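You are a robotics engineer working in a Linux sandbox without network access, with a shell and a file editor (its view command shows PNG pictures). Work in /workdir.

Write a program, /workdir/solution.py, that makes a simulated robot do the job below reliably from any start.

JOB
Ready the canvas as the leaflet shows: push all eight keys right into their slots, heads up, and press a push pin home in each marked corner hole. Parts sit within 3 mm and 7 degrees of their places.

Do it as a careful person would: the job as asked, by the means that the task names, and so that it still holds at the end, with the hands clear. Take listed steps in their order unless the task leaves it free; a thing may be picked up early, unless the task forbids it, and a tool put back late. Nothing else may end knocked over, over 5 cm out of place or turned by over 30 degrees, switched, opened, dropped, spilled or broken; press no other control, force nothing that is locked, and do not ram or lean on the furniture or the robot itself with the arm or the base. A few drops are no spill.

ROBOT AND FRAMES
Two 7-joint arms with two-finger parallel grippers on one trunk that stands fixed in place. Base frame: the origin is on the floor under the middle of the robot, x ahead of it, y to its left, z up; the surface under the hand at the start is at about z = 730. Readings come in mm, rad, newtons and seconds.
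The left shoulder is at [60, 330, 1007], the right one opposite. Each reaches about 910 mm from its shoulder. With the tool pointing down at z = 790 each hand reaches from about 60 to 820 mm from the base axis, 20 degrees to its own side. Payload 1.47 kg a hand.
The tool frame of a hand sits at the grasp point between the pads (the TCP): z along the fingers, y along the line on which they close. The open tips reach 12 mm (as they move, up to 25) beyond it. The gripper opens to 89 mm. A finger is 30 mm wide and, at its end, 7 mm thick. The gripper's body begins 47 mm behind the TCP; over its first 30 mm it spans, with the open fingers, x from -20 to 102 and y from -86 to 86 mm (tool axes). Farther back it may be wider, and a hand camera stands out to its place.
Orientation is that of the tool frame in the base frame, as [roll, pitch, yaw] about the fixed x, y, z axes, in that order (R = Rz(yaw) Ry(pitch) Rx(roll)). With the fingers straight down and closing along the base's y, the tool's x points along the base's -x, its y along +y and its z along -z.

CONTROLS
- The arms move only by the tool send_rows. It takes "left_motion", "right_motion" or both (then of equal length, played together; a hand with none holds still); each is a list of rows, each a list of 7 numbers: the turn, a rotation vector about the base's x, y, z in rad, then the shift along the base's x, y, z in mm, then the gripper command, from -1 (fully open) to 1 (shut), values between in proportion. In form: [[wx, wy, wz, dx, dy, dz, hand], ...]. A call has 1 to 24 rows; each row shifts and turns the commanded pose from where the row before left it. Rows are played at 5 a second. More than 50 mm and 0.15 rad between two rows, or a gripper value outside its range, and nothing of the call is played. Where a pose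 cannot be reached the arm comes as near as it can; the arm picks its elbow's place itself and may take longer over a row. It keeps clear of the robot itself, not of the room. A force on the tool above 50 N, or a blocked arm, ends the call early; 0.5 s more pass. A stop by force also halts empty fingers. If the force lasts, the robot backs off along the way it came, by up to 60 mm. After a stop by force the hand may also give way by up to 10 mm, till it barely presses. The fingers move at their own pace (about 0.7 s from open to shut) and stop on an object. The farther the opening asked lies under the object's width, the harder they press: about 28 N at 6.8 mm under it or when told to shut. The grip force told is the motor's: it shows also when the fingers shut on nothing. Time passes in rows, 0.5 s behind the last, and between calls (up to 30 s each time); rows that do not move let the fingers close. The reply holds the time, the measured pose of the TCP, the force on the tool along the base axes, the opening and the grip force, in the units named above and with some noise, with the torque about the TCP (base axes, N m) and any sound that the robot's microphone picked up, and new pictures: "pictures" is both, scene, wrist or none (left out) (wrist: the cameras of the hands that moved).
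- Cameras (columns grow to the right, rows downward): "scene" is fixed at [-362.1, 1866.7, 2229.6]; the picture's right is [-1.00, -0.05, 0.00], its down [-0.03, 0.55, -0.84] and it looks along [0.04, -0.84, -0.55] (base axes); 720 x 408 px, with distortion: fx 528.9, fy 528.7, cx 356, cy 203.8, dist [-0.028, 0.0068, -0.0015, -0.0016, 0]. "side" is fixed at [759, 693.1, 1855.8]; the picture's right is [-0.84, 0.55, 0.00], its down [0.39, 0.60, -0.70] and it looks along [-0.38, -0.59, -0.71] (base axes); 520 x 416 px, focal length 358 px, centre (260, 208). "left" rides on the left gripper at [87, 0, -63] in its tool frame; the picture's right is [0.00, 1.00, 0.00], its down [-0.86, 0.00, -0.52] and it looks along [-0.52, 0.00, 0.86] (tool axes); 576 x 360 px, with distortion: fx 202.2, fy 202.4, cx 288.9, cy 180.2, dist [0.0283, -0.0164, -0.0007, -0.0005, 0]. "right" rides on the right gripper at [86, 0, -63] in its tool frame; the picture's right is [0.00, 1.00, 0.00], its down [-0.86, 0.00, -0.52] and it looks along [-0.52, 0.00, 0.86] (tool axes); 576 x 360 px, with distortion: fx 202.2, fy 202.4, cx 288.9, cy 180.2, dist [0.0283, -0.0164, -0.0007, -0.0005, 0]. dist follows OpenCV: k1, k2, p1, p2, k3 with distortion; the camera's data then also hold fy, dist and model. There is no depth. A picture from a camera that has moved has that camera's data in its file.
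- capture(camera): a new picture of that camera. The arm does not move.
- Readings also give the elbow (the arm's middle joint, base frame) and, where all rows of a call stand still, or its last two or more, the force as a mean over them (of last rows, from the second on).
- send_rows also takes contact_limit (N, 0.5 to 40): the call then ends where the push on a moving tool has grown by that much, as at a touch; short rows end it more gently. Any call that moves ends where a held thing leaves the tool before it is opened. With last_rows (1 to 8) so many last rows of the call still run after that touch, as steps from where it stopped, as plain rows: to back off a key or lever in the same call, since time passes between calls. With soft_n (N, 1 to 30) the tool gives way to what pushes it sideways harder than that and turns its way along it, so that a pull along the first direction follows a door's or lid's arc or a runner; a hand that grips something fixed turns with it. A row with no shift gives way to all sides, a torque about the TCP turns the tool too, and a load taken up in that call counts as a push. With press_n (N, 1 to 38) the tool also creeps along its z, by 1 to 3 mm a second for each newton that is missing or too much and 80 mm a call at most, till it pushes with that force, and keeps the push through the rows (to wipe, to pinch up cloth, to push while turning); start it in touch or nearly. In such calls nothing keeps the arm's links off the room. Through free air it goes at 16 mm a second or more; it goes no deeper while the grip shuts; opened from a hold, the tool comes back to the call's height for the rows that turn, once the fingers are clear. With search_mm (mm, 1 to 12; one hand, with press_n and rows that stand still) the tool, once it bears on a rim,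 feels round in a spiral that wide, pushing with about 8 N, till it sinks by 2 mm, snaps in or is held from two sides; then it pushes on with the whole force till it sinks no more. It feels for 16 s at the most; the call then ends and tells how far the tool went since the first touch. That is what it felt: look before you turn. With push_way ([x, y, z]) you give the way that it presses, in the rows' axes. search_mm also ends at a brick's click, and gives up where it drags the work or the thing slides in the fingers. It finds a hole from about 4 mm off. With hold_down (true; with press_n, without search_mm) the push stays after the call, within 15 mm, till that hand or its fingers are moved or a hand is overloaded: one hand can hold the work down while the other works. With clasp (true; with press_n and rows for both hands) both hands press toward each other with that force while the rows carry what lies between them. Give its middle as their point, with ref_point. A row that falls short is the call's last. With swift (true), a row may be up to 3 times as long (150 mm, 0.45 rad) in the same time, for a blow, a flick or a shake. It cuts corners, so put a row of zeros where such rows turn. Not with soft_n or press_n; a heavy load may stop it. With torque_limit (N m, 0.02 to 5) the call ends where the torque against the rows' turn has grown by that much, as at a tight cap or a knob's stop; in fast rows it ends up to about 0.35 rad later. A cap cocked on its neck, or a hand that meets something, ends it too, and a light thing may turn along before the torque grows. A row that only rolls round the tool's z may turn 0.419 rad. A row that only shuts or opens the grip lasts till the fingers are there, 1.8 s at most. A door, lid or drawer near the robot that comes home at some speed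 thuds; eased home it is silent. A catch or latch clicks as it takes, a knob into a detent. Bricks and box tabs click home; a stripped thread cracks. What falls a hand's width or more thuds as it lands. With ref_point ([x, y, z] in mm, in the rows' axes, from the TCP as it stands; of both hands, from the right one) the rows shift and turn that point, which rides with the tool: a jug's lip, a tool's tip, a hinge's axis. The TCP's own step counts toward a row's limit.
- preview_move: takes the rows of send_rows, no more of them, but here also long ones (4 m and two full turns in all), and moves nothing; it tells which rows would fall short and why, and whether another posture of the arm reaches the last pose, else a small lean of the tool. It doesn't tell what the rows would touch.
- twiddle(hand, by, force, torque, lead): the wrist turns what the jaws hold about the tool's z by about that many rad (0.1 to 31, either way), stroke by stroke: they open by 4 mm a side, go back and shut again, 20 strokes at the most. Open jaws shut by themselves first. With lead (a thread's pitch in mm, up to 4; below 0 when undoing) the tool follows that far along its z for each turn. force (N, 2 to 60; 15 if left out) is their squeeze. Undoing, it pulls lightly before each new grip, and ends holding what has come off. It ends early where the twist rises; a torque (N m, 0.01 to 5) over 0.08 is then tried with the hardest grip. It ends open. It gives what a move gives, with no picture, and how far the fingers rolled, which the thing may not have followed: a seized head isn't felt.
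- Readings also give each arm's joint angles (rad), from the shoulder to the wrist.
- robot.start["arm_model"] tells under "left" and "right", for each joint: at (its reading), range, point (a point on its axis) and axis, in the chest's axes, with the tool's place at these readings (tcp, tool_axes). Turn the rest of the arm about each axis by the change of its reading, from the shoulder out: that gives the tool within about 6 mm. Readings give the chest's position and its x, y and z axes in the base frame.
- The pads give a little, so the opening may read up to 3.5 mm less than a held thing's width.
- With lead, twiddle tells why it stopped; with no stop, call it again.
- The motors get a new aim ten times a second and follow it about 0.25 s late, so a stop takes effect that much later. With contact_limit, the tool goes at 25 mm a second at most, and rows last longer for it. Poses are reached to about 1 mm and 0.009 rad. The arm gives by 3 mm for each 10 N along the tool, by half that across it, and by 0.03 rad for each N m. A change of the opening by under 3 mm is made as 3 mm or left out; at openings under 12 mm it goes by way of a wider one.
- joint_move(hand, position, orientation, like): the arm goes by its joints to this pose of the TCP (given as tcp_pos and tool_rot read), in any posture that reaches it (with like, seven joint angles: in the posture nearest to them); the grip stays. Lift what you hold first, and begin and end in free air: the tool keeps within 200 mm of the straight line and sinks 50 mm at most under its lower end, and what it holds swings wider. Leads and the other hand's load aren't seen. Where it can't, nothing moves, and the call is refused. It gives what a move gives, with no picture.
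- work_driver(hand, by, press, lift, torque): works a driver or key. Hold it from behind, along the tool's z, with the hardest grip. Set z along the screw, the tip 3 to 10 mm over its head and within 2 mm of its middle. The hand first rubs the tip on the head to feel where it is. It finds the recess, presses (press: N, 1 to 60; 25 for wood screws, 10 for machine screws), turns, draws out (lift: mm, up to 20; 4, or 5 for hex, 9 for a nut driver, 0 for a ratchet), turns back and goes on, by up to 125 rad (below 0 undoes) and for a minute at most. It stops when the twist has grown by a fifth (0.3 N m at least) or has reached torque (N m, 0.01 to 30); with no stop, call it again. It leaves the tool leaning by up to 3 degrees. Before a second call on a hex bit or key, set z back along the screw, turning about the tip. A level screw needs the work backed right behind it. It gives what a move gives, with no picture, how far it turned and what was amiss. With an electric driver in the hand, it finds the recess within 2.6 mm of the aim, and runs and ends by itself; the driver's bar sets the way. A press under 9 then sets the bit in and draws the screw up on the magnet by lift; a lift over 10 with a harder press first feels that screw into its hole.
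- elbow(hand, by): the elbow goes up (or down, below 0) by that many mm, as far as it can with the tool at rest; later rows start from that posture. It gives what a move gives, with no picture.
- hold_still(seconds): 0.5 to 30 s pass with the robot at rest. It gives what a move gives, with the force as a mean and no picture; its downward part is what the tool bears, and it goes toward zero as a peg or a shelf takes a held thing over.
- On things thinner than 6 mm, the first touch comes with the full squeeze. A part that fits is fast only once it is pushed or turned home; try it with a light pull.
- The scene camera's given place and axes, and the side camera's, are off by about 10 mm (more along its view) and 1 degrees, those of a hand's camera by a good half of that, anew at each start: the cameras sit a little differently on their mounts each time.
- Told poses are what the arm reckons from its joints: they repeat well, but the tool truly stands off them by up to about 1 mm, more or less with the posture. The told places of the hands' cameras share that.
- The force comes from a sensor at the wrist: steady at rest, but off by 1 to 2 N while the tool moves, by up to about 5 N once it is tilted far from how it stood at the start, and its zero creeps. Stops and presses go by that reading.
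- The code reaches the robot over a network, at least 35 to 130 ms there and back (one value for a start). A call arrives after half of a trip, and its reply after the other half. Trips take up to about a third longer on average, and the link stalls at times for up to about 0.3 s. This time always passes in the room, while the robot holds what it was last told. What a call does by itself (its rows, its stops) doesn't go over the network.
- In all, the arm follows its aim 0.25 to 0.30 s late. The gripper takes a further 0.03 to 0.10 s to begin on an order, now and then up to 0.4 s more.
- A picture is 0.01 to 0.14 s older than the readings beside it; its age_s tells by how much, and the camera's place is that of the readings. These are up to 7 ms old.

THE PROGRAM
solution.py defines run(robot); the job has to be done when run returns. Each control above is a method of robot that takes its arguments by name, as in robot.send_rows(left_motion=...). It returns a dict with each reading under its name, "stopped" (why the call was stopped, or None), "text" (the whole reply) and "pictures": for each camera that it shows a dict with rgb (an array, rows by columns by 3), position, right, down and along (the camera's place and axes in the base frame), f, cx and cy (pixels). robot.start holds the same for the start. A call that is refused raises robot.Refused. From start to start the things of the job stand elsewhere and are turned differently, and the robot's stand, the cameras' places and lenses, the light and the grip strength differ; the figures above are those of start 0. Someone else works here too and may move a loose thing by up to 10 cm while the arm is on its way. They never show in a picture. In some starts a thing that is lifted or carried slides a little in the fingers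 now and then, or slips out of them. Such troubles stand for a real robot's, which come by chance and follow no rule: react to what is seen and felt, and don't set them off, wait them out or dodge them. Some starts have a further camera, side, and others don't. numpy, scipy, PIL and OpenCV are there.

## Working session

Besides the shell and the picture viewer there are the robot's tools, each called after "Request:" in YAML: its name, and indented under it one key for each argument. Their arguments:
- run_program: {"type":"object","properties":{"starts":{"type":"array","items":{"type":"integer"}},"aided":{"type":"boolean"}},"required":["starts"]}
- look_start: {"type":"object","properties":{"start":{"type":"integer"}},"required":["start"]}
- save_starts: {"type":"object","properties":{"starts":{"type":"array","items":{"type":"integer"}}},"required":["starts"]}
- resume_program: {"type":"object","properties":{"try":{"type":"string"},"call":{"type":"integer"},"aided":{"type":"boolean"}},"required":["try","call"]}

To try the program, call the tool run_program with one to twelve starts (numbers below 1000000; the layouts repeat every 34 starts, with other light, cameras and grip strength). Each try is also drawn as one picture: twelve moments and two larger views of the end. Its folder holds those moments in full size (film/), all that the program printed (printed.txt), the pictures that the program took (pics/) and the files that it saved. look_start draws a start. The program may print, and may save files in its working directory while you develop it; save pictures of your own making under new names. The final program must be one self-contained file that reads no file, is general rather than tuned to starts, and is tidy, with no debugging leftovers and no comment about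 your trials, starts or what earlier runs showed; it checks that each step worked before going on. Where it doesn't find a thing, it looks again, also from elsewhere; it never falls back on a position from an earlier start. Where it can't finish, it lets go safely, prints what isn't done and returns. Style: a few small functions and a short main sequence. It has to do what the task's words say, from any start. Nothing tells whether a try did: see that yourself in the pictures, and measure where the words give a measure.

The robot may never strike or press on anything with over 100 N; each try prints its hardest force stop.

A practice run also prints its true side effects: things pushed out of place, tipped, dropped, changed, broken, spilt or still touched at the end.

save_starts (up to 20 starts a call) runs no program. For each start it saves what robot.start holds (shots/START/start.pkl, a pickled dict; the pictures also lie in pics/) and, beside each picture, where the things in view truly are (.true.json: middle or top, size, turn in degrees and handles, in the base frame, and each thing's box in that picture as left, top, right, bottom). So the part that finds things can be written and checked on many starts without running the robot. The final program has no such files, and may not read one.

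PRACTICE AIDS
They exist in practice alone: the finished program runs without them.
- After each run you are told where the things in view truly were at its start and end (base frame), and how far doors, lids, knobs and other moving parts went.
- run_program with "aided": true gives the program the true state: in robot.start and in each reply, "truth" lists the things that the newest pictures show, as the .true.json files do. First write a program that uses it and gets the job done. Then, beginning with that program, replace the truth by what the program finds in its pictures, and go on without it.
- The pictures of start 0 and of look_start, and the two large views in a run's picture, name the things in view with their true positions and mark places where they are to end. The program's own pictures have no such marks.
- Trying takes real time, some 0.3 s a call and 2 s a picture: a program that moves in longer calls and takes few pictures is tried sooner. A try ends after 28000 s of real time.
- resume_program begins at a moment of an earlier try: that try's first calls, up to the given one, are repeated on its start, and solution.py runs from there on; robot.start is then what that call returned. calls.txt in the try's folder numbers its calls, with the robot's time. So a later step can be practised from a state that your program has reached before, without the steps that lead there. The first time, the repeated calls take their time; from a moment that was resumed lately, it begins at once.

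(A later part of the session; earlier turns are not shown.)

Request:
run_program:
  starts: [69,72,76,78,80,82,83,84,85,87,91,92]

```text
start 69: the program ran to its end; ended at 42 s after 39 calls; force stops 0; side effects: none; picture: runs/011_start69/film.png
truly, at the start (base frame, mm): canvas key middle [451.0, 333.0, 748.0], turned -94.0 degrees; canvas key middle [451.0, -93.0, 748.0], turned 93.0 degrees; canvas key middle [504.0, 333.0, 748.0], turned -85.0 degrees; canvas key middle [505.0, -93.0, 748.0], turned 88.0 degrees; canvas key middle [561.0, 333.0, 748.0], turned -94.0 degrees; canvas key middle [561.0, -93.0, 748.0], turned 93.0 degrees; canvas key middle [614.0, 333.0, 748.0], turned -85.0 degrees; canvas key middle [615.0, -93.0, 748.0], turned 88.0 degrees; push pin middle [376.0, 206.0, 743.0], turned -159.0 degrees; push pin middle [425.0, 150.0, 764.0], turned -90.0 degrees; push pin middle [425.0, 90.0, 764.0], turned -90.0 degrees; push pin middle [394.0, 30.0, 750.0], turned 145.0 degrees; deep canvas middle [580.0, 120.0, 759.0], turned -90.0 degrees; canvas parts board middle [550.0, 120.0, 743.0], turned -90.0 degrees
truly, at the end (base frame, mm): canvas key middle [451.0, 333.0, 748.0], turned -94.0 degrees; canvas key middle [451.0, -93.0, 748.0], turned 93.0 degrees; canvas key middle [504.0, 333.0, 748.0], turned -85.0 degrees; canvas key middle [505.0, -93.0, 748.0], turned 88.0 degrees; canvas key middle [561.0, 333.0, 748.0], turned -94.0 degrees; canvas key middle [561.0, -93.0, 748.0], turned 93.0 degrees; canvas key middle [614.0, 333.0, 748.0], turned -85.0 degrees; canvas key middle [615.0, -93.0, 748.0], turned 88.0 degrees; push pin middle [376.0, 206.0, 743.0], turned -159.0 degrees; push pin middle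 [425.0, 150.0, 764.0], turned -90.0 degrees; push pin middle [425.0, 90.0, 764.0], turned -90.0 degrees; push pin middle [394.0, 30.0, 750.0], turned 145.0 degrees; deep canvas middle [580.0, 120.0, 759.0], turned -90.0 degrees; canvas parts board middle [550.0, 120.0, 743.0], turned -90.0 degrees; purple poured coaster middle [615.0, -605.0, 734.0], turned -86.0 degrees; canvas leaflet middle [882.0, 138.0, 863.0], turned -99.0 degrees
42.4

start 72: the program ran to its end; ended at 45 s after 39 calls; force stops 0; side effects: none; picture: runs/011_start72/film.png
truly, at the start (base frame, mm): canvas key middle [451.0, 183.0, 748.0], turned -94.0 degrees; canvas key middle [451.0, -243.0, 748.0], turned 93.0 degrees; canvas key middle [504.0, 183.0, 748.0], turned -85.0 degrees; canvas key middle [504.0, -243.0, 748.0], turned 88.0 degrees; canvas key middle [561.0, 183.0, 748.0], turned -94.0 degrees; canvas key middle [561.0, -243.0, 748.0], turned 93.0 degrees; canvas key middle [638.0, 177.0, 748.0], turned 80.0 degrees; canvas key middle [614.0, -243.0, 748.0], turned 88.0 degrees; push pin middle [368.0, 72.0, 743.0], turned -161.0 degrees; push pin middle [425.0, 0.0, 764.0], turned -90.0 degrees; push pin middle [425.0, -60.0, 764.0], turned -90.0 degrees; push pin middle [425.0, -115.0, 764.0], turned -90.0 degrees; deep canvas middle [580.0, -30.0, 759.0], turned -90.0 degrees; canvas parts board middle [550.0, -30.0, 743.0], turned -90.0 degrees
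truly, at the end (base frame, mm): canvas key middle [451.0, 183.0, 748.0], turned -94.0 degrees; canvas key middle [451.0, -243.0, 748.0], turned 93.0 degrees; canvas key middle [504.0, 183.0, 748.0], turned -85.0 degrees; canvas key middle [504.0, -243.0, 748.0], turned 88.0 degrees; canvas key middle [561.0, 183.0, 748.0], turned -94.0 degrees; canvas key middle [561.0, -243.0, 748.0], turned 93.0 degrees; canvas key middle [638.0, 177.0, 748.0], turned 80.0 degrees; canvas key middle [614.0, -243.0, 748.0], turned 88.0 degrees; push pin middle [368.0, 72.0, 743.0], turned -161.0 degrees; push pin middle [425.0, 0.0, 764.0], turned -90.0 degrees; push pin middle [425.0, -60.0, 764.0], turned -90.0 degrees; push pin middle [425.0, -115.0, 764.0], turned -90.0 degrees; deep canvas middle [580.0, -30.0, 759.0], turned -90.0 degrees; canvas parts board middle [550.0, -30.0, 743.0], turned -90.0 degrees; purple poured coaster middle [615.0, -755.0, 734.0], turned -86.0 degrees; canvas leaflet middle [894.0, 73.0, 863.0], turned -84.0 degrees
45.1

start 76: the program ran to its end; ended at 50 s after 40 calls; force stops 0; side effects: none; picture: runs/011_start76/film.png
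truly, at the start (base frame, mm): canvas key middle [496.0, 344.0, 748.0], turned 1.0 degrees; canvas key middle [501.0, -93.0, 748.0], turned 93.0 degrees; canvas key middle [554.0, 333.0, 748.0], turned -85.0 degrees; canvas key middle [555.0, -93.0, 748.0], turned 88.0 degrees; canvas key middle [611.0, 333.0, 748.0], turned -94.0 degrees; canvas key middle [611.0, -93.0, 748.0], turned 93.0 degrees; canvas key middle [664.0, 333.0, 748.0], turned -85.0 degrees; canvas key middle [665.0, -93.0, 748.0], turned 88.0 degrees; push pin middle [405.0, 174.0, 740.0], turned 150.0 degrees; push pin middle [475.0, 150.0, 764.0], turned -90.0 degrees; push pin middle [475.0, 90.0, 764.0], turned -90.0 degrees; push pin middle [431.0, 30.0, 748.0], turned -172.0 degrees; canvas parts board middle [600.0, 120.0, 743.0], turned -90.0 degrees; deep canvas middle [630.0, 120.0, 759.0], turned -90.0 degrees
truly, at the end (base frame, mm): canvas key middle [496.0, 344.0, 748.0], turned 1.0 degrees; canvas key middle [501.0, -93.0, 748.0], turned 93.0 degrees; canvas key middle [554.0, 333.0, 748.0], turned -85.0 degrees; canvas key middle [555.0, -93.0, 748.0], turned 88.0 degrees; canvas key middle [611.0, 333.0, 748.0], turned -94.0 degrees; canvas key middle [611.0, -93.0, 748.0], turned 93.0 degrees; canvas key middle [664.0, 333.0, 748.0], turned -85.0 degrees; canvas key middle [665.0, -93.0, 748.0], turned 88.0 degrees; push pin middle [405.0, 174.0, 740.0], turned 150.0 degrees; push pin middle [475.0, 150.0, 764.0], turned -90.0 degrees; push pin middle [475.0, 90.0, 764.0], turned -90.0 degrees; push pin middle [431.0, 30.0, 748.0], turned -172.0 degrees; deep canvas middle [630.0, 120.0, 759.0], turned -90.0 degrees; canvas parts board middle [600.0, 120.0, 743.0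], turned -90.0 degrees; purple poured coaster middle [665.0, -605.0, 734.0], turned -86.0 degrees; canvas leaflet middle [926.0, 177.0, 863.0], turned -98.0 degrees
49.8

start 78: the program ran to its end; ended at 44 s after 39 calls; force stops 0; side effects: none; picture: runs/011_start78/film.png
truly, at the start (base frame, mm): canvas key middle [451.0, 333.0, 748.0], turned -94.0 degrees; canvas key middle [451.0, -93.0, 748.0], turned 93.0 degrees; canvas key middle [504.0, 333.0, 748.0], turned -85.0 degrees; canvas key middle [505.0, -93.0, 748.0], turned 88.0 degrees; canvas key middle [561.0, 333.0, 748.0], turned -94.0 degrees; canvas key middle [561.0, -93.0, 748.0], turned 93.0 degrees; canvas key middle [614.0, 333.0, 748.0], turned -85.0 degrees; canvas key middle [620.0, -106.0, 748.0], turned -24.0 degrees; push pin middle [425.0, 205.0, 764.0], turned -90.0 degrees; push pin middle [425.0, 150.0, 764.0], turned -90.0 degrees; push pin middle [425.0, 90.0, 764.0], turned -90.0 degrees; push pin middle [433.0, 0.0, 751.0], turned 147.0 degrees; deep canvas middle [580.0, 120.0, 759.0], turned -90.0 degrees; canvas parts board middle [550.0, 120.0, 743.0], turned -90.0 degrees
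truly, at the end (base frame, mm): canvas key middle [451.0, 333.0, 748.0], turned -94.0 degrees; canvas key middle [451.0, -93.0, 748.0], turned 93.0 degrees; canvas key middle [504.0, 333.0, 748.0], turned -85.0 degrees; canvas key middle [505.0, -93.0, 748.0], turned 88.0 degrees; canvas key middle [561.0, 333.0, 748.0], turned -94.0 degrees; canvas key middle [561.0, -93.0, 748.0], turned 93.0 degrees; canvas key middle [614.0, 333.0, 748.0], turned -85.0 degrees; canvas key middle [620.0, -106.0, 748.0], turned -24.0 degrees; push pin middle [425.0, 205.0, 764.0], turned -90.0 degrees; push pin middle [425.0, 150.0, 764.0], turned -90.0 degrees; push pin middle [425.0, 90.0, 764.0], turned -90.0 degrees; push pin middle [433.0, 0.0, 751.0], turned 147.0 degrees; deep canvas middle [580.0, 120.0, 759.0], turned -90.0 degrees; canvas parts board middle [550.0, 120.0, 743.0], turned -90.0 degrees; purple poured coaster middle [615.0, -605.0, 734.0], turned -86.0 degrees
44.3

start 80: the program ran to its end; ended at 46 s after 39 calls; force stops 0; side effects: none; picture: runs/011_start80/film.png
truly, at the start (base frame, mm): canvas key middle [501.0, 333.0, 748.0], turned -94.0 degrees; canvas key middle [501.0, -93.0, 748.0], turned 93.0 degrees; canvas key middle [554.0, 333.0, 748.0], turned -85.0 degrees; canvas key middle [555.0, -93.0, 748.0], turned 88.0 degrees; canvas key middle [611.0, 333.0, 748.0], turned -94.0 degrees; canvas key middle [611.0, -93.0, 748.0], turned 93.0 degrees; canvas key middle [678.0, 316.0, 748.0], turned -159.0 degrees; canvas key middle [665.0, -93.0, 748.0], turned 88.0 degrees; push pin middle [459.0, 235.0, 751.0], turned 156.0 degrees; push pin middle [418.0, 176.0, 740.0], turned 138.0 degrees; push pin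 middle [475.0, 90.0, 764.0], turned -90.0 degrees; push pin middle [434.0, -6.0, 748.0], turned -152.0 degrees; canvas parts board middle [600.0, 120.0, 743.0], turned -90.0 degrees; deep canvas middle [630.0, 120.0, 759.0], turned -90.0 degrees
truly, at the end (base frame, mm): canvas key middle [501.0, 333.0, 748.0], turned -94.0 degrees; canvas key middle [501.0, -93.0, 748.0], turned 93.0 degrees; canvas key middle [554.0, 333.0, 748.0], turned -85.0 degrees; canvas key middle [555.0, -93.0, 748.0], turned 88.0 degrees; canvas key middle [611.0, 333.0, 748.0], turned -94.0 degrees; canvas key middle [611.0, -93.0, 748.0], turned 93.0 degrees; canvas key middle [678.0, 316.0, 748.0], turned -159.0 degrees; canvas key middle [665.0, -93.0, 748.0], turned 88.0 degrees; push pin middle [459.0, 235.0, 751.0], turned 156.0 degrees; push pin middle [418.0, 176.0, 740.0], turned 138.0 degrees; push pin middle [475.0, 90.0, 764.0], turned -90.0 degrees; push pin middle [434.0, -6.0, 748.0], turned -152.0 degrees; canvas parts board middle [600.0, 120.0, 743.0], turned -90.0 degrees; deep canvas middle [630.0, 120.0, 759.0], turned -90.0 degrees; purple poured coaster middle [665.0, -605.0, 734.0], turned -86.0 degrees; canvas leaflet middle [927.0, 167.0, 863.0], turned -91.0 degrees
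45.8

start 82: the program ran to its end; ended at 45 s after 39 calls; force stops 0; side effects: none; picture: runs/011_start82/film.png
truly, at the start (base frame, mm): canvas key middle [501.0, 283.0, 748.0], turned -94.0 degrees; canvas key middle [501.0, -143.0, 748.0], turned 93.0 degrees; canvas key middle [554.0, 283.0, 748.0], turned -85.0 degrees; canvas key middle [554.0, -143.0, 748.0], turned 88.0 degrees; canvas key middle [611.0, 283.0, 748.0], turned -94.0 degrees; canvas key middle [611.0, -143.0, 748.0], turned 93.0 degrees; canvas key middle [664.0, 283.0, 748.0], turned -85.0 degrees; canvas key middle [664.0, -143.0, 748.0], turned 88.0 degrees; push pin middle [406.0, 202.0, 740.0], turned -171.0 degrees; push pin middle [475.0, 100.0, 764.0], turned -90.0 degrees; push pin middle [475.0, 40.0, 764.0], turned -90.0 degrees; push pin middle [441.0, -21.0, 751.0], turned -134.0 degrees; deep canvas middle [630.0, 70.0, 759.0], turned -90.0 degrees; canvas parts board middle [600.0, 70.0, 743.0], turned -90.0 degrees
truly, at the end (base frame, mm): canvas key middle [501.0, 283.0, 748.0], turned -94.0 degrees; canvas key middle [501.0, -143.0, 748.0], turned 93.0 degrees; canvas key middle [554.0, 283.0, 748.0], turned -85.0 degrees; canvas key middle [554.0, -143.0, 748.0], turned 88.0 degrees; canvas key middle [611.0, 283.0, 748.0], turned -94.0 degrees; canvas key middle [611.0, -143.0, 748.0], turned 93.0 degrees; canvas key middle [664.0, 283.0, 748.0], turned -85.0 degrees; canvas key middle [664.0, -143.0, 748.0], turned 88.0 degrees; push pin middle [406.0, 202.0, 740.0], turned -171.0 degrees; push pin middle [475.0, 100.0, 764.0], turned -90.0 degrees; push pin middle [475.0, 40.0, 764.0], turned -90.0 degrees; push pin middle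 [441.0, -21.0, 751.0], turned -134.0 degrees; deep canvas middle [630.0, 70.0, 759.0], turned -90.0 degrees; canvas parts board middle [600.0, 70.0, 743.0], turned -90.0 degrees; canvas leaflet middle [887.0, 9.0, 863.0], turned -89.0 degrees; purple poured coaster middle [665.0, -655.0, 734.0], turned -86.0 degrees
44.6

start 83: the program ran to its end; ended at 44 s after 39 calls; force stops 0; side effects: none; picture: runs/011_start83/film.png
truly, at the start (base frame, mm): canvas key middle [551.0, 233.0, 748.0], turned -94.0 degrees; canvas key middle [551.0, -193.0, 748.0], turned 93.0 degrees; canvas key middle [604.0, 233.0, 748.0], turned -85.0 degrees; canvas key middle [604.0, -193.0, 748.0], turned 88.0 degrees; canvas key middle [661.0, 233.0, 748.0], turned -94.0 degrees; canvas key middle [661.0, -193.0, 748.0], turned 93.0 degrees; canvas key middle [714.0, 233.0, 748.0], turned -85.0 degrees; canvas key middle [714.0, -193.0, 748.0], turned 88.0 degrees; push pin middle [474.0, 147.0, 743.0], turned -171.0 degrees; push pin middle [525.0, 50.0, 764.0], turned -90.0 degrees; push pin middle [525.0, -10.0, 764.0], turned -90.0 degrees; push pin middle [503.0, -98.0, 752.0], turned -172.0 degrees; canvas parts board middle [650.0, 20.0, 743.0], turned -90.0 degrees; deep canvas middle [680.0, 20.0, 759.0], turned -90.0 degrees
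truly, at the end (base frame, mm): canvas key middle [551.0, 233.0, 748.0], turned -94.0 degrees; canvas key middle [551.0, -193.0, 748.0], turned 93.0 degrees; canvas key middle [604.0, 233.0, 748.0], turned -85.0 degrees; canvas key middle [604.0, -193.0, 748.0], turned 88.0 degrees; canvas key middle [661.0, 233.0, 748.0], turned -94.0 degrees; canvas key middle [661.0, -193.0, 748.0], turned 93.0 degrees; canvas key middle [714.0, 233.0, 748.0], turned -85.0 degrees; canvas key middle [714.0, -193.0, 748.0], turned 88.0 degrees; push pin middle [474.0, 147.0, 743.0], turned -171.0 degrees; push pin middle [525.0, 50.0, 764.0], turned -90.0 degrees; push pin middle [525.0, -10.0, 764.0], turned -90.0 degrees; push pin middle [503.0, -98.0, 752.0], turned -172.0 degrees; deep canvas middle [680.0, 20.0, 759.0], turned -90.0 degrees; canvas parts board middle [650.0, 20.0, 743.0], turned -90.0 degrees; canvas leaflet middle [974.0, -72.0, 863.0], turned -100.0 degrees
44.3

start 84: the program ran to its end; ended at 47 s after 39 calls; force stops 0; side effects: none; picture: runs/011_start84/film.png
truly, at the start (base frame, mm): canvas key middle [401.0, 183.0, 748.0], turned -94.0 degrees; canvas key middle [401.0, -243.0, 748.0], turned 93.0 degrees; canvas key middle [454.0, 183.0, 748.0], turned -85.0 degrees; canvas key middle [454.0, -243.0, 748.0], turned 88.0 degrees; canvas key middle [511.0, 183.0, 748.0], turned -94.0 degrees; canvas key middle [511.0, -243.0, 748.0], turned 93.0 degrees; canvas key middle [564.0, 183.0, 748.0], turned -85.0 degrees; canvas key middle [564.0, -243.0, 748.0], turned 88.0 degrees; push pin middle [344.0, 56.0, 751.0], turned -176.0 degrees; push pin middle [375.0, 0.0, 764.0], turned -90.0 degrees; push pin middle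 [325.0, -73.0, 743.0], turned -171.0 degrees; push pin middle [370.0, -180.0, 751.0], turned -45.0 degrees; deep canvas middle [530.0, -30.0, 759.0], turned -90.0 degrees; canvas parts board middle [500.0, -30.0, 743.0], turned -90.0 degrees
truly, at the end (base frame, mm): canvas key middle [401.0, 183.0, 748.0], turned -94.0 degrees; canvas key middle [401.0, -243.0, 748.0], turned 93.0 degrees; canvas key middle [454.0, 183.0, 748.0], turned -85.0 degrees; canvas key middle [454.0, -243.0, 748.0], turned 88.0 degrees; canvas key middle [511.0, 183.0, 748.0], turned -94.0 degrees; canvas key middle [511.0, -243.0, 748.0], turned 93.0 degrees; canvas key middle [564.0, 183.0, 748.0], turned -85.0 degrees; canvas key middle [564.0, -243.0, 748.0], turned 88.0 degrees; push pin middle [344.0, 56.0, 751.0], turned -176.0 degrees; push pin middle [375.0, 0.0, 764.0], turned -90.0 degrees; push pin middle [325.0, -73.0, 743.0], turned -171.0 degrees; push pin middle [370.0, -180.0, 751.0], turned -45.0 degrees; deep canvas middle [530.0, -30.0, 759.0], turned -90.0 degrees; canvas parts board middle [500.0, -30.0, 743.0], turned -90.0 degrees; purple poured coaster middle [565.0, -755.0, 734.0], turned -86.0 degrees; canvas leaflet middle [819.0, -139.0, 863.0], turned -81.0 degrees
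46.6

start 85: the program ran to its end; ended at 51 s after 40 calls; force stops 0; side effects: none; picture: runs/011_start85/film.png
truly, at the start (base frame, mm): canvas key middle [401.0, 333.0, 748.0], turned -94.0 degrees; canvas key middle [401.0, -93.0, 748.0], turned 93.0 degrees; canvas key middle [454.0, 333.0, 748.0], turned -85.0 degrees; canvas key middle [455.0, -93.0, 748.0], turned 88.0 degrees; canvas key middle [511.0, 333.0, 748.0], turned -94.0 degrees; canvas key middle [511.0, -93.0, 748.0], turned 93.0 degrees; canvas key middle [564.0, 333.0, 748.0], turned -85.0 degrees; canvas key middle [565.0, -93.0, 748.0], turned 88.0 degrees; push pin middle [365.0, 266.0, 751.0], turned 137.0 degrees; push pin middle [375.0, 150.0, 764.0], turned -90.0 degrees; push pin middle [375.0, 90.0, 764.0], turned -90.0 degrees; push pin middle [377.0, -3.0, 751.0], turned -95.0 degrees; deep canvas middle [530.0, 120.0, 759.0], turned -90.0 degrees; canvas parts board middle [500.0, 120.0, 743.0], turned -90.0 degrees; canvas leaflet middle [808.0, 39.0, 863.0], turned -92.0 degrees
truly, at the end (base frame, mm): canvas key middle [401.0, 333.0, 748.0], turned -94.0 degrees; canvas key middle [401.0, -93.0, 748.0], turned 93.0 degrees; canvas key middle [454.0, 333.0, 748.0], turned -85.0 degrees; canvas key middle [455.0, -93.0, 748.0], turned 88.0 degrees; canvas key middle [511.0, 333.0, 748.0], turned -94.0 degrees; canvas key middle [511.0, -93.0, 748.0], turned 93.0 degrees; canvas key middle [564.0, 333.0, 748.0], turned -85.0 degrees; canvas key middle [565.0, -93.0, 748.0], turned 88.0 degrees; push pin middle [365.0, 266.0, 751.0], turned 137.0 degrees; push pin middle [375.0, 150.0, 764.0], turned -90.0 degrees; push pin middle [375.0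, 90.0, 764.0], turned -90.0 degrees; push pin middle [377.0, -3.0, 751.0], turned -95.0 degrees; deep canvas middle [530.0, 120.0, 759.0], turned -90.0 degrees; canvas parts board middle [500.0, 120.0, 743.0], turned -90.0 degrees; purple poured coaster middle [565.0, -605.0, 734.0], turned -86.0 degrees; canvas leaflet middle [808.0, 39.0, 863.0], turned -92.0 degrees
50.6

start 87: the program ran to its end; ended at 44 s after 39 calls; force stops 0; side effects: none; picture: runs/011_start87/film.png
truly, at the start (base frame, mm): canvas key middle [401.0, 233.0, 748.0], turned -94.0 degrees; canvas key middle [401.0, -193.0, 748.0], turned 93.0 degrees; canvas key middle [454.0, 233.0, 748.0], turned -85.0 degrees; canvas key middle [454.0, -193.0, 748.0], turned 88.0 degrees; canvas key middle [511.0, 233.0, 748.0], turned -94.0 degrees; canvas key middle [511.0, -193.0, 748.0], turned 93.0 degrees; canvas key middle [564.0, 233.0, 748.0], turned -85.0 degrees; canvas key middle [564.0, -193.0, 748.0], turned 88.0 degrees; push pin middle [356.0, 224.0, 751.0], turned -176.0 degrees; push pin middle [375.0, 50.0, 764.0], turned -90.0 degrees; push pin middle [375.0, -10.0, 764.0], turned -90.0 degrees; push pin middle [333.0, -50.0, 748.0], turned 171.0 degrees; deep canvas middle [530.0, 20.0, 759.0], turned -90.0 degrees; canvas parts board middle [500.0, 20.0, 743.0], turned -90.0 degrees
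truly, at the end (base frame, mm): canvas key middle [401.0, 233.0, 748.0], turned -94.0 degrees; canvas key middle [401.0, -193.0, 748.0], turned 93.0 degrees; canvas key middle [454.0, 233.0, 748.0], turned -85.0 degrees; canvas key middle [454.0, -193.0, 748.0], turned 88.0 degrees; canvas key middle [511.0, 233.0, 748.0], turned -94.0 degrees; canvas key middle [511.0, -193.0, 748.0], turned 93.0 degrees; canvas key middle [564.0, 233.0, 748.0], turned -85.0 degrees; canvas key middle [564.0, -193.0, 748.0], turned 88.0 degrees; push pin middle [356.0, 224.0, 751.0], turned -176.0 degrees; push pin middle [375.0, 50.0, 764.0], turned -90.0 degrees; push pin middle [375.0, -10.0, 764.0], turned -90.0 degrees; push pin middle [333.0, -50.0, 748.0], turned 171.0 degrees; deep canvas middle [530.0, 20.0, 759.0], turned -90.0 degrees; canvas parts board middle [500.0, 20.0, 743.0], turned -90.0 degrees; purple poured coaster middle [565.0, -705.0, 734.0], turned -86.0 degrees; canvas leaflet middle [836.0, 119.0, 863.0], turned -80.0 degrees
44.1

start 91: the program ran to its end; ended at 43 s after 39 calls; force stops 0; side effects: none; picture: runs/011_start91/film.png
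truly, at the start (base frame, mm): canvas key middle [367.0, 236.0, 748.0], turned -96.0 degrees; canvas key middle [401.0, -193.0, 748.0], turned 93.0 degrees; canvas key middle [454.0, 233.0, 748.0], turned -85.0 degrees; canvas key middle [454.0, -193.0, 748.0], turned 88.0 degrees; canvas key middle [511.0, 233.0, 748.0], turned -94.0 degrees; canvas key middle [511.0, -193.0, 748.0], turned 93.0 degrees; canvas key middle [564.0, 233.0, 748.0], turned -85.0 degrees; canvas key middle [564.0, -193.0, 748.0], turned 88.0 degrees; push pin middle [333.0, 152.0, 748.0], turned 162.0 degrees; push pin middle [375.0, 50.0, 764.0], turned -90.0 degrees; push pin middle [375.0, -10.0, 764.0], turned -90.0 degrees; push pin middle [345.0, -119.0, 751.0], turned 22.0 degrees; deep canvas middle [530.0, 20.0, 759.0], turned -90.0 degrees; canvas parts board middle [500.0, 20.0, 743.0], turned -90.0 degrees; canvas leaflet middle [843.0, -73.0, 863.0], turned -93.0 degrees
truly, at the end (base frame, mm): canvas key middle [367.0, 236.0, 748.0], turned -96.0 degrees; canvas key middle [401.0, -193.0, 748.0], turned 93.0 degrees; canvas key middle [454.0, 233.0, 748.0], turned -85.0 degrees; canvas key middle [454.0, -193.0, 748.0], turned 88.0 degrees; canvas key middle [511.0, 233.0, 748.0], turned -94.0 degrees; canvas key middle [511.0, -193.0, 748.0], turned 93.0 degrees; canvas key middle [564.0, 233.0, 748.0], turned -85.0 degrees; canvas key middle [564.0, -193.0, 748.0], turned 88.0 degrees; push pin middle [333.0, 152.0, 748.0], turned 162.0 degrees; push pin middle [375.0, 50.0, 764.0], turned -90.0 degrees; push pin middle [375.0, -10.0, 764.0], turned -90.0 degrees; push pin middle [345.0, -119.0, 751.0], turned 22.0 degrees; deep canvas middle [530.0, 20.0, 759.0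], turned -90.0 degrees; canvas parts board middle [500.0, 20.0, 743.0], turned -90.0 degrees; purple poured coaster middle [565.0, -705.0, 734.0], turned -86.0 degrees
42.6

start 92: the program ran to its end; ended at 43 s after 39 calls; force stops 0; side effects: none; picture: runs/011_start92/film.png
truly, at the start (base frame, mm): canvas key middle [401.0, 233.0, 748.0], turned -94.0 degrees; canvas key middle [401.0, -193.0, 748.0], turned 93.0 degrees; canvas key middle [454.0, 233.0, 748.0], turned -85.0 degrees; canvas key middle [454.0, -193.0, 748.0], turned 88.0 degrees; canvas key middle [511.0, 233.0, 748.0], turned -94.0 degrees; canvas key middle [511.0, -193.0, 748.0], turned 93.0 degrees; canvas key middle [564.0, 233.0, 748.0], turned -85.0 degrees; canvas key middle [564.0, -193.0, 748.0], turned 88.0 degrees; push pin middle [354.0, 152.0, 751.0], turned 152.0 degrees; push pin middle [375.0, 50.0, 764.0], turned -90.0 degrees; push pin middle [375.0, -10.0, 764.0], turned -90.0 degrees; push pin middle [325.0, -133.0, 741.0], turned -122.0 degrees; deep canvas middle [530.0, 20.0, 759.0], turned -90.0 degrees; canvas parts board middle [500.0, 20.0, 743.0], turned -90.0 degrees
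truly, at the end (base frame, mm): canvas key middle [401.0, 233.0, 748.0], turned -94.0 degrees; canvas key middle [401.0, -193.0, 748.0], turned 93.0 degrees; canvas key middle [454.0, 233.0, 748.0], turned -85.0 degrees; canvas key middle [454.0, -193.0, 748.0], turned 88.0 degrees; canvas key middle [511.0, 233.0, 748.0], turned -94.0 degrees; canvas key middle [511.0, -193.0, 748.0], turned 93.0 degrees; canvas key middle [564.0, 233.0, 748.0], turned -85.0 degrees; canvas key middle [564.0, -193.0, 748.0], turned 88.0 degrees; push pin middle [354.0, 152.0, 751.0], turned 152.0 degrees; push pin middle [375.0, 50.0, 764.0], turned -90.0 degrees; push pin middle [375.0, -10.0, 764.0], turned -90.0 degrees; push pin middle [325.0, -133.0, 741.0], turned -122.0 degrees; deep canvas middle [530.0, 20.0, 759.0], turned -90.0 degrees; canvas parts board middle [500.0, 20.0, 743.0], turned -90.0 degrees; purple poured coaster middle [565.0, -705.0, 734.0], turned -86.0 degrees; canvas leaflet middle [833.0, 41.0, 863.0], turned -104.0 degrees
43.2
```

```bash
cd /workdir && grep -H "tour\|REPOST" runs/011_*/printed.txt | cut -c1-330; cat runs/011_start69/calls.txt | head -12
```

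```text
1 0.2 s preview_move
2 3.8 s send_rows
3 3.8 s preview_move
4 3.9 s preview_move
5 7.5 s send_rows
6 7.6 s capture
7 7.7 s preview_move
8 7.8 s preview_move
9 10.0 s send_rows
10 10.0 s capture
11 10.1 s preview_move
12 10.2 s preview_move
```

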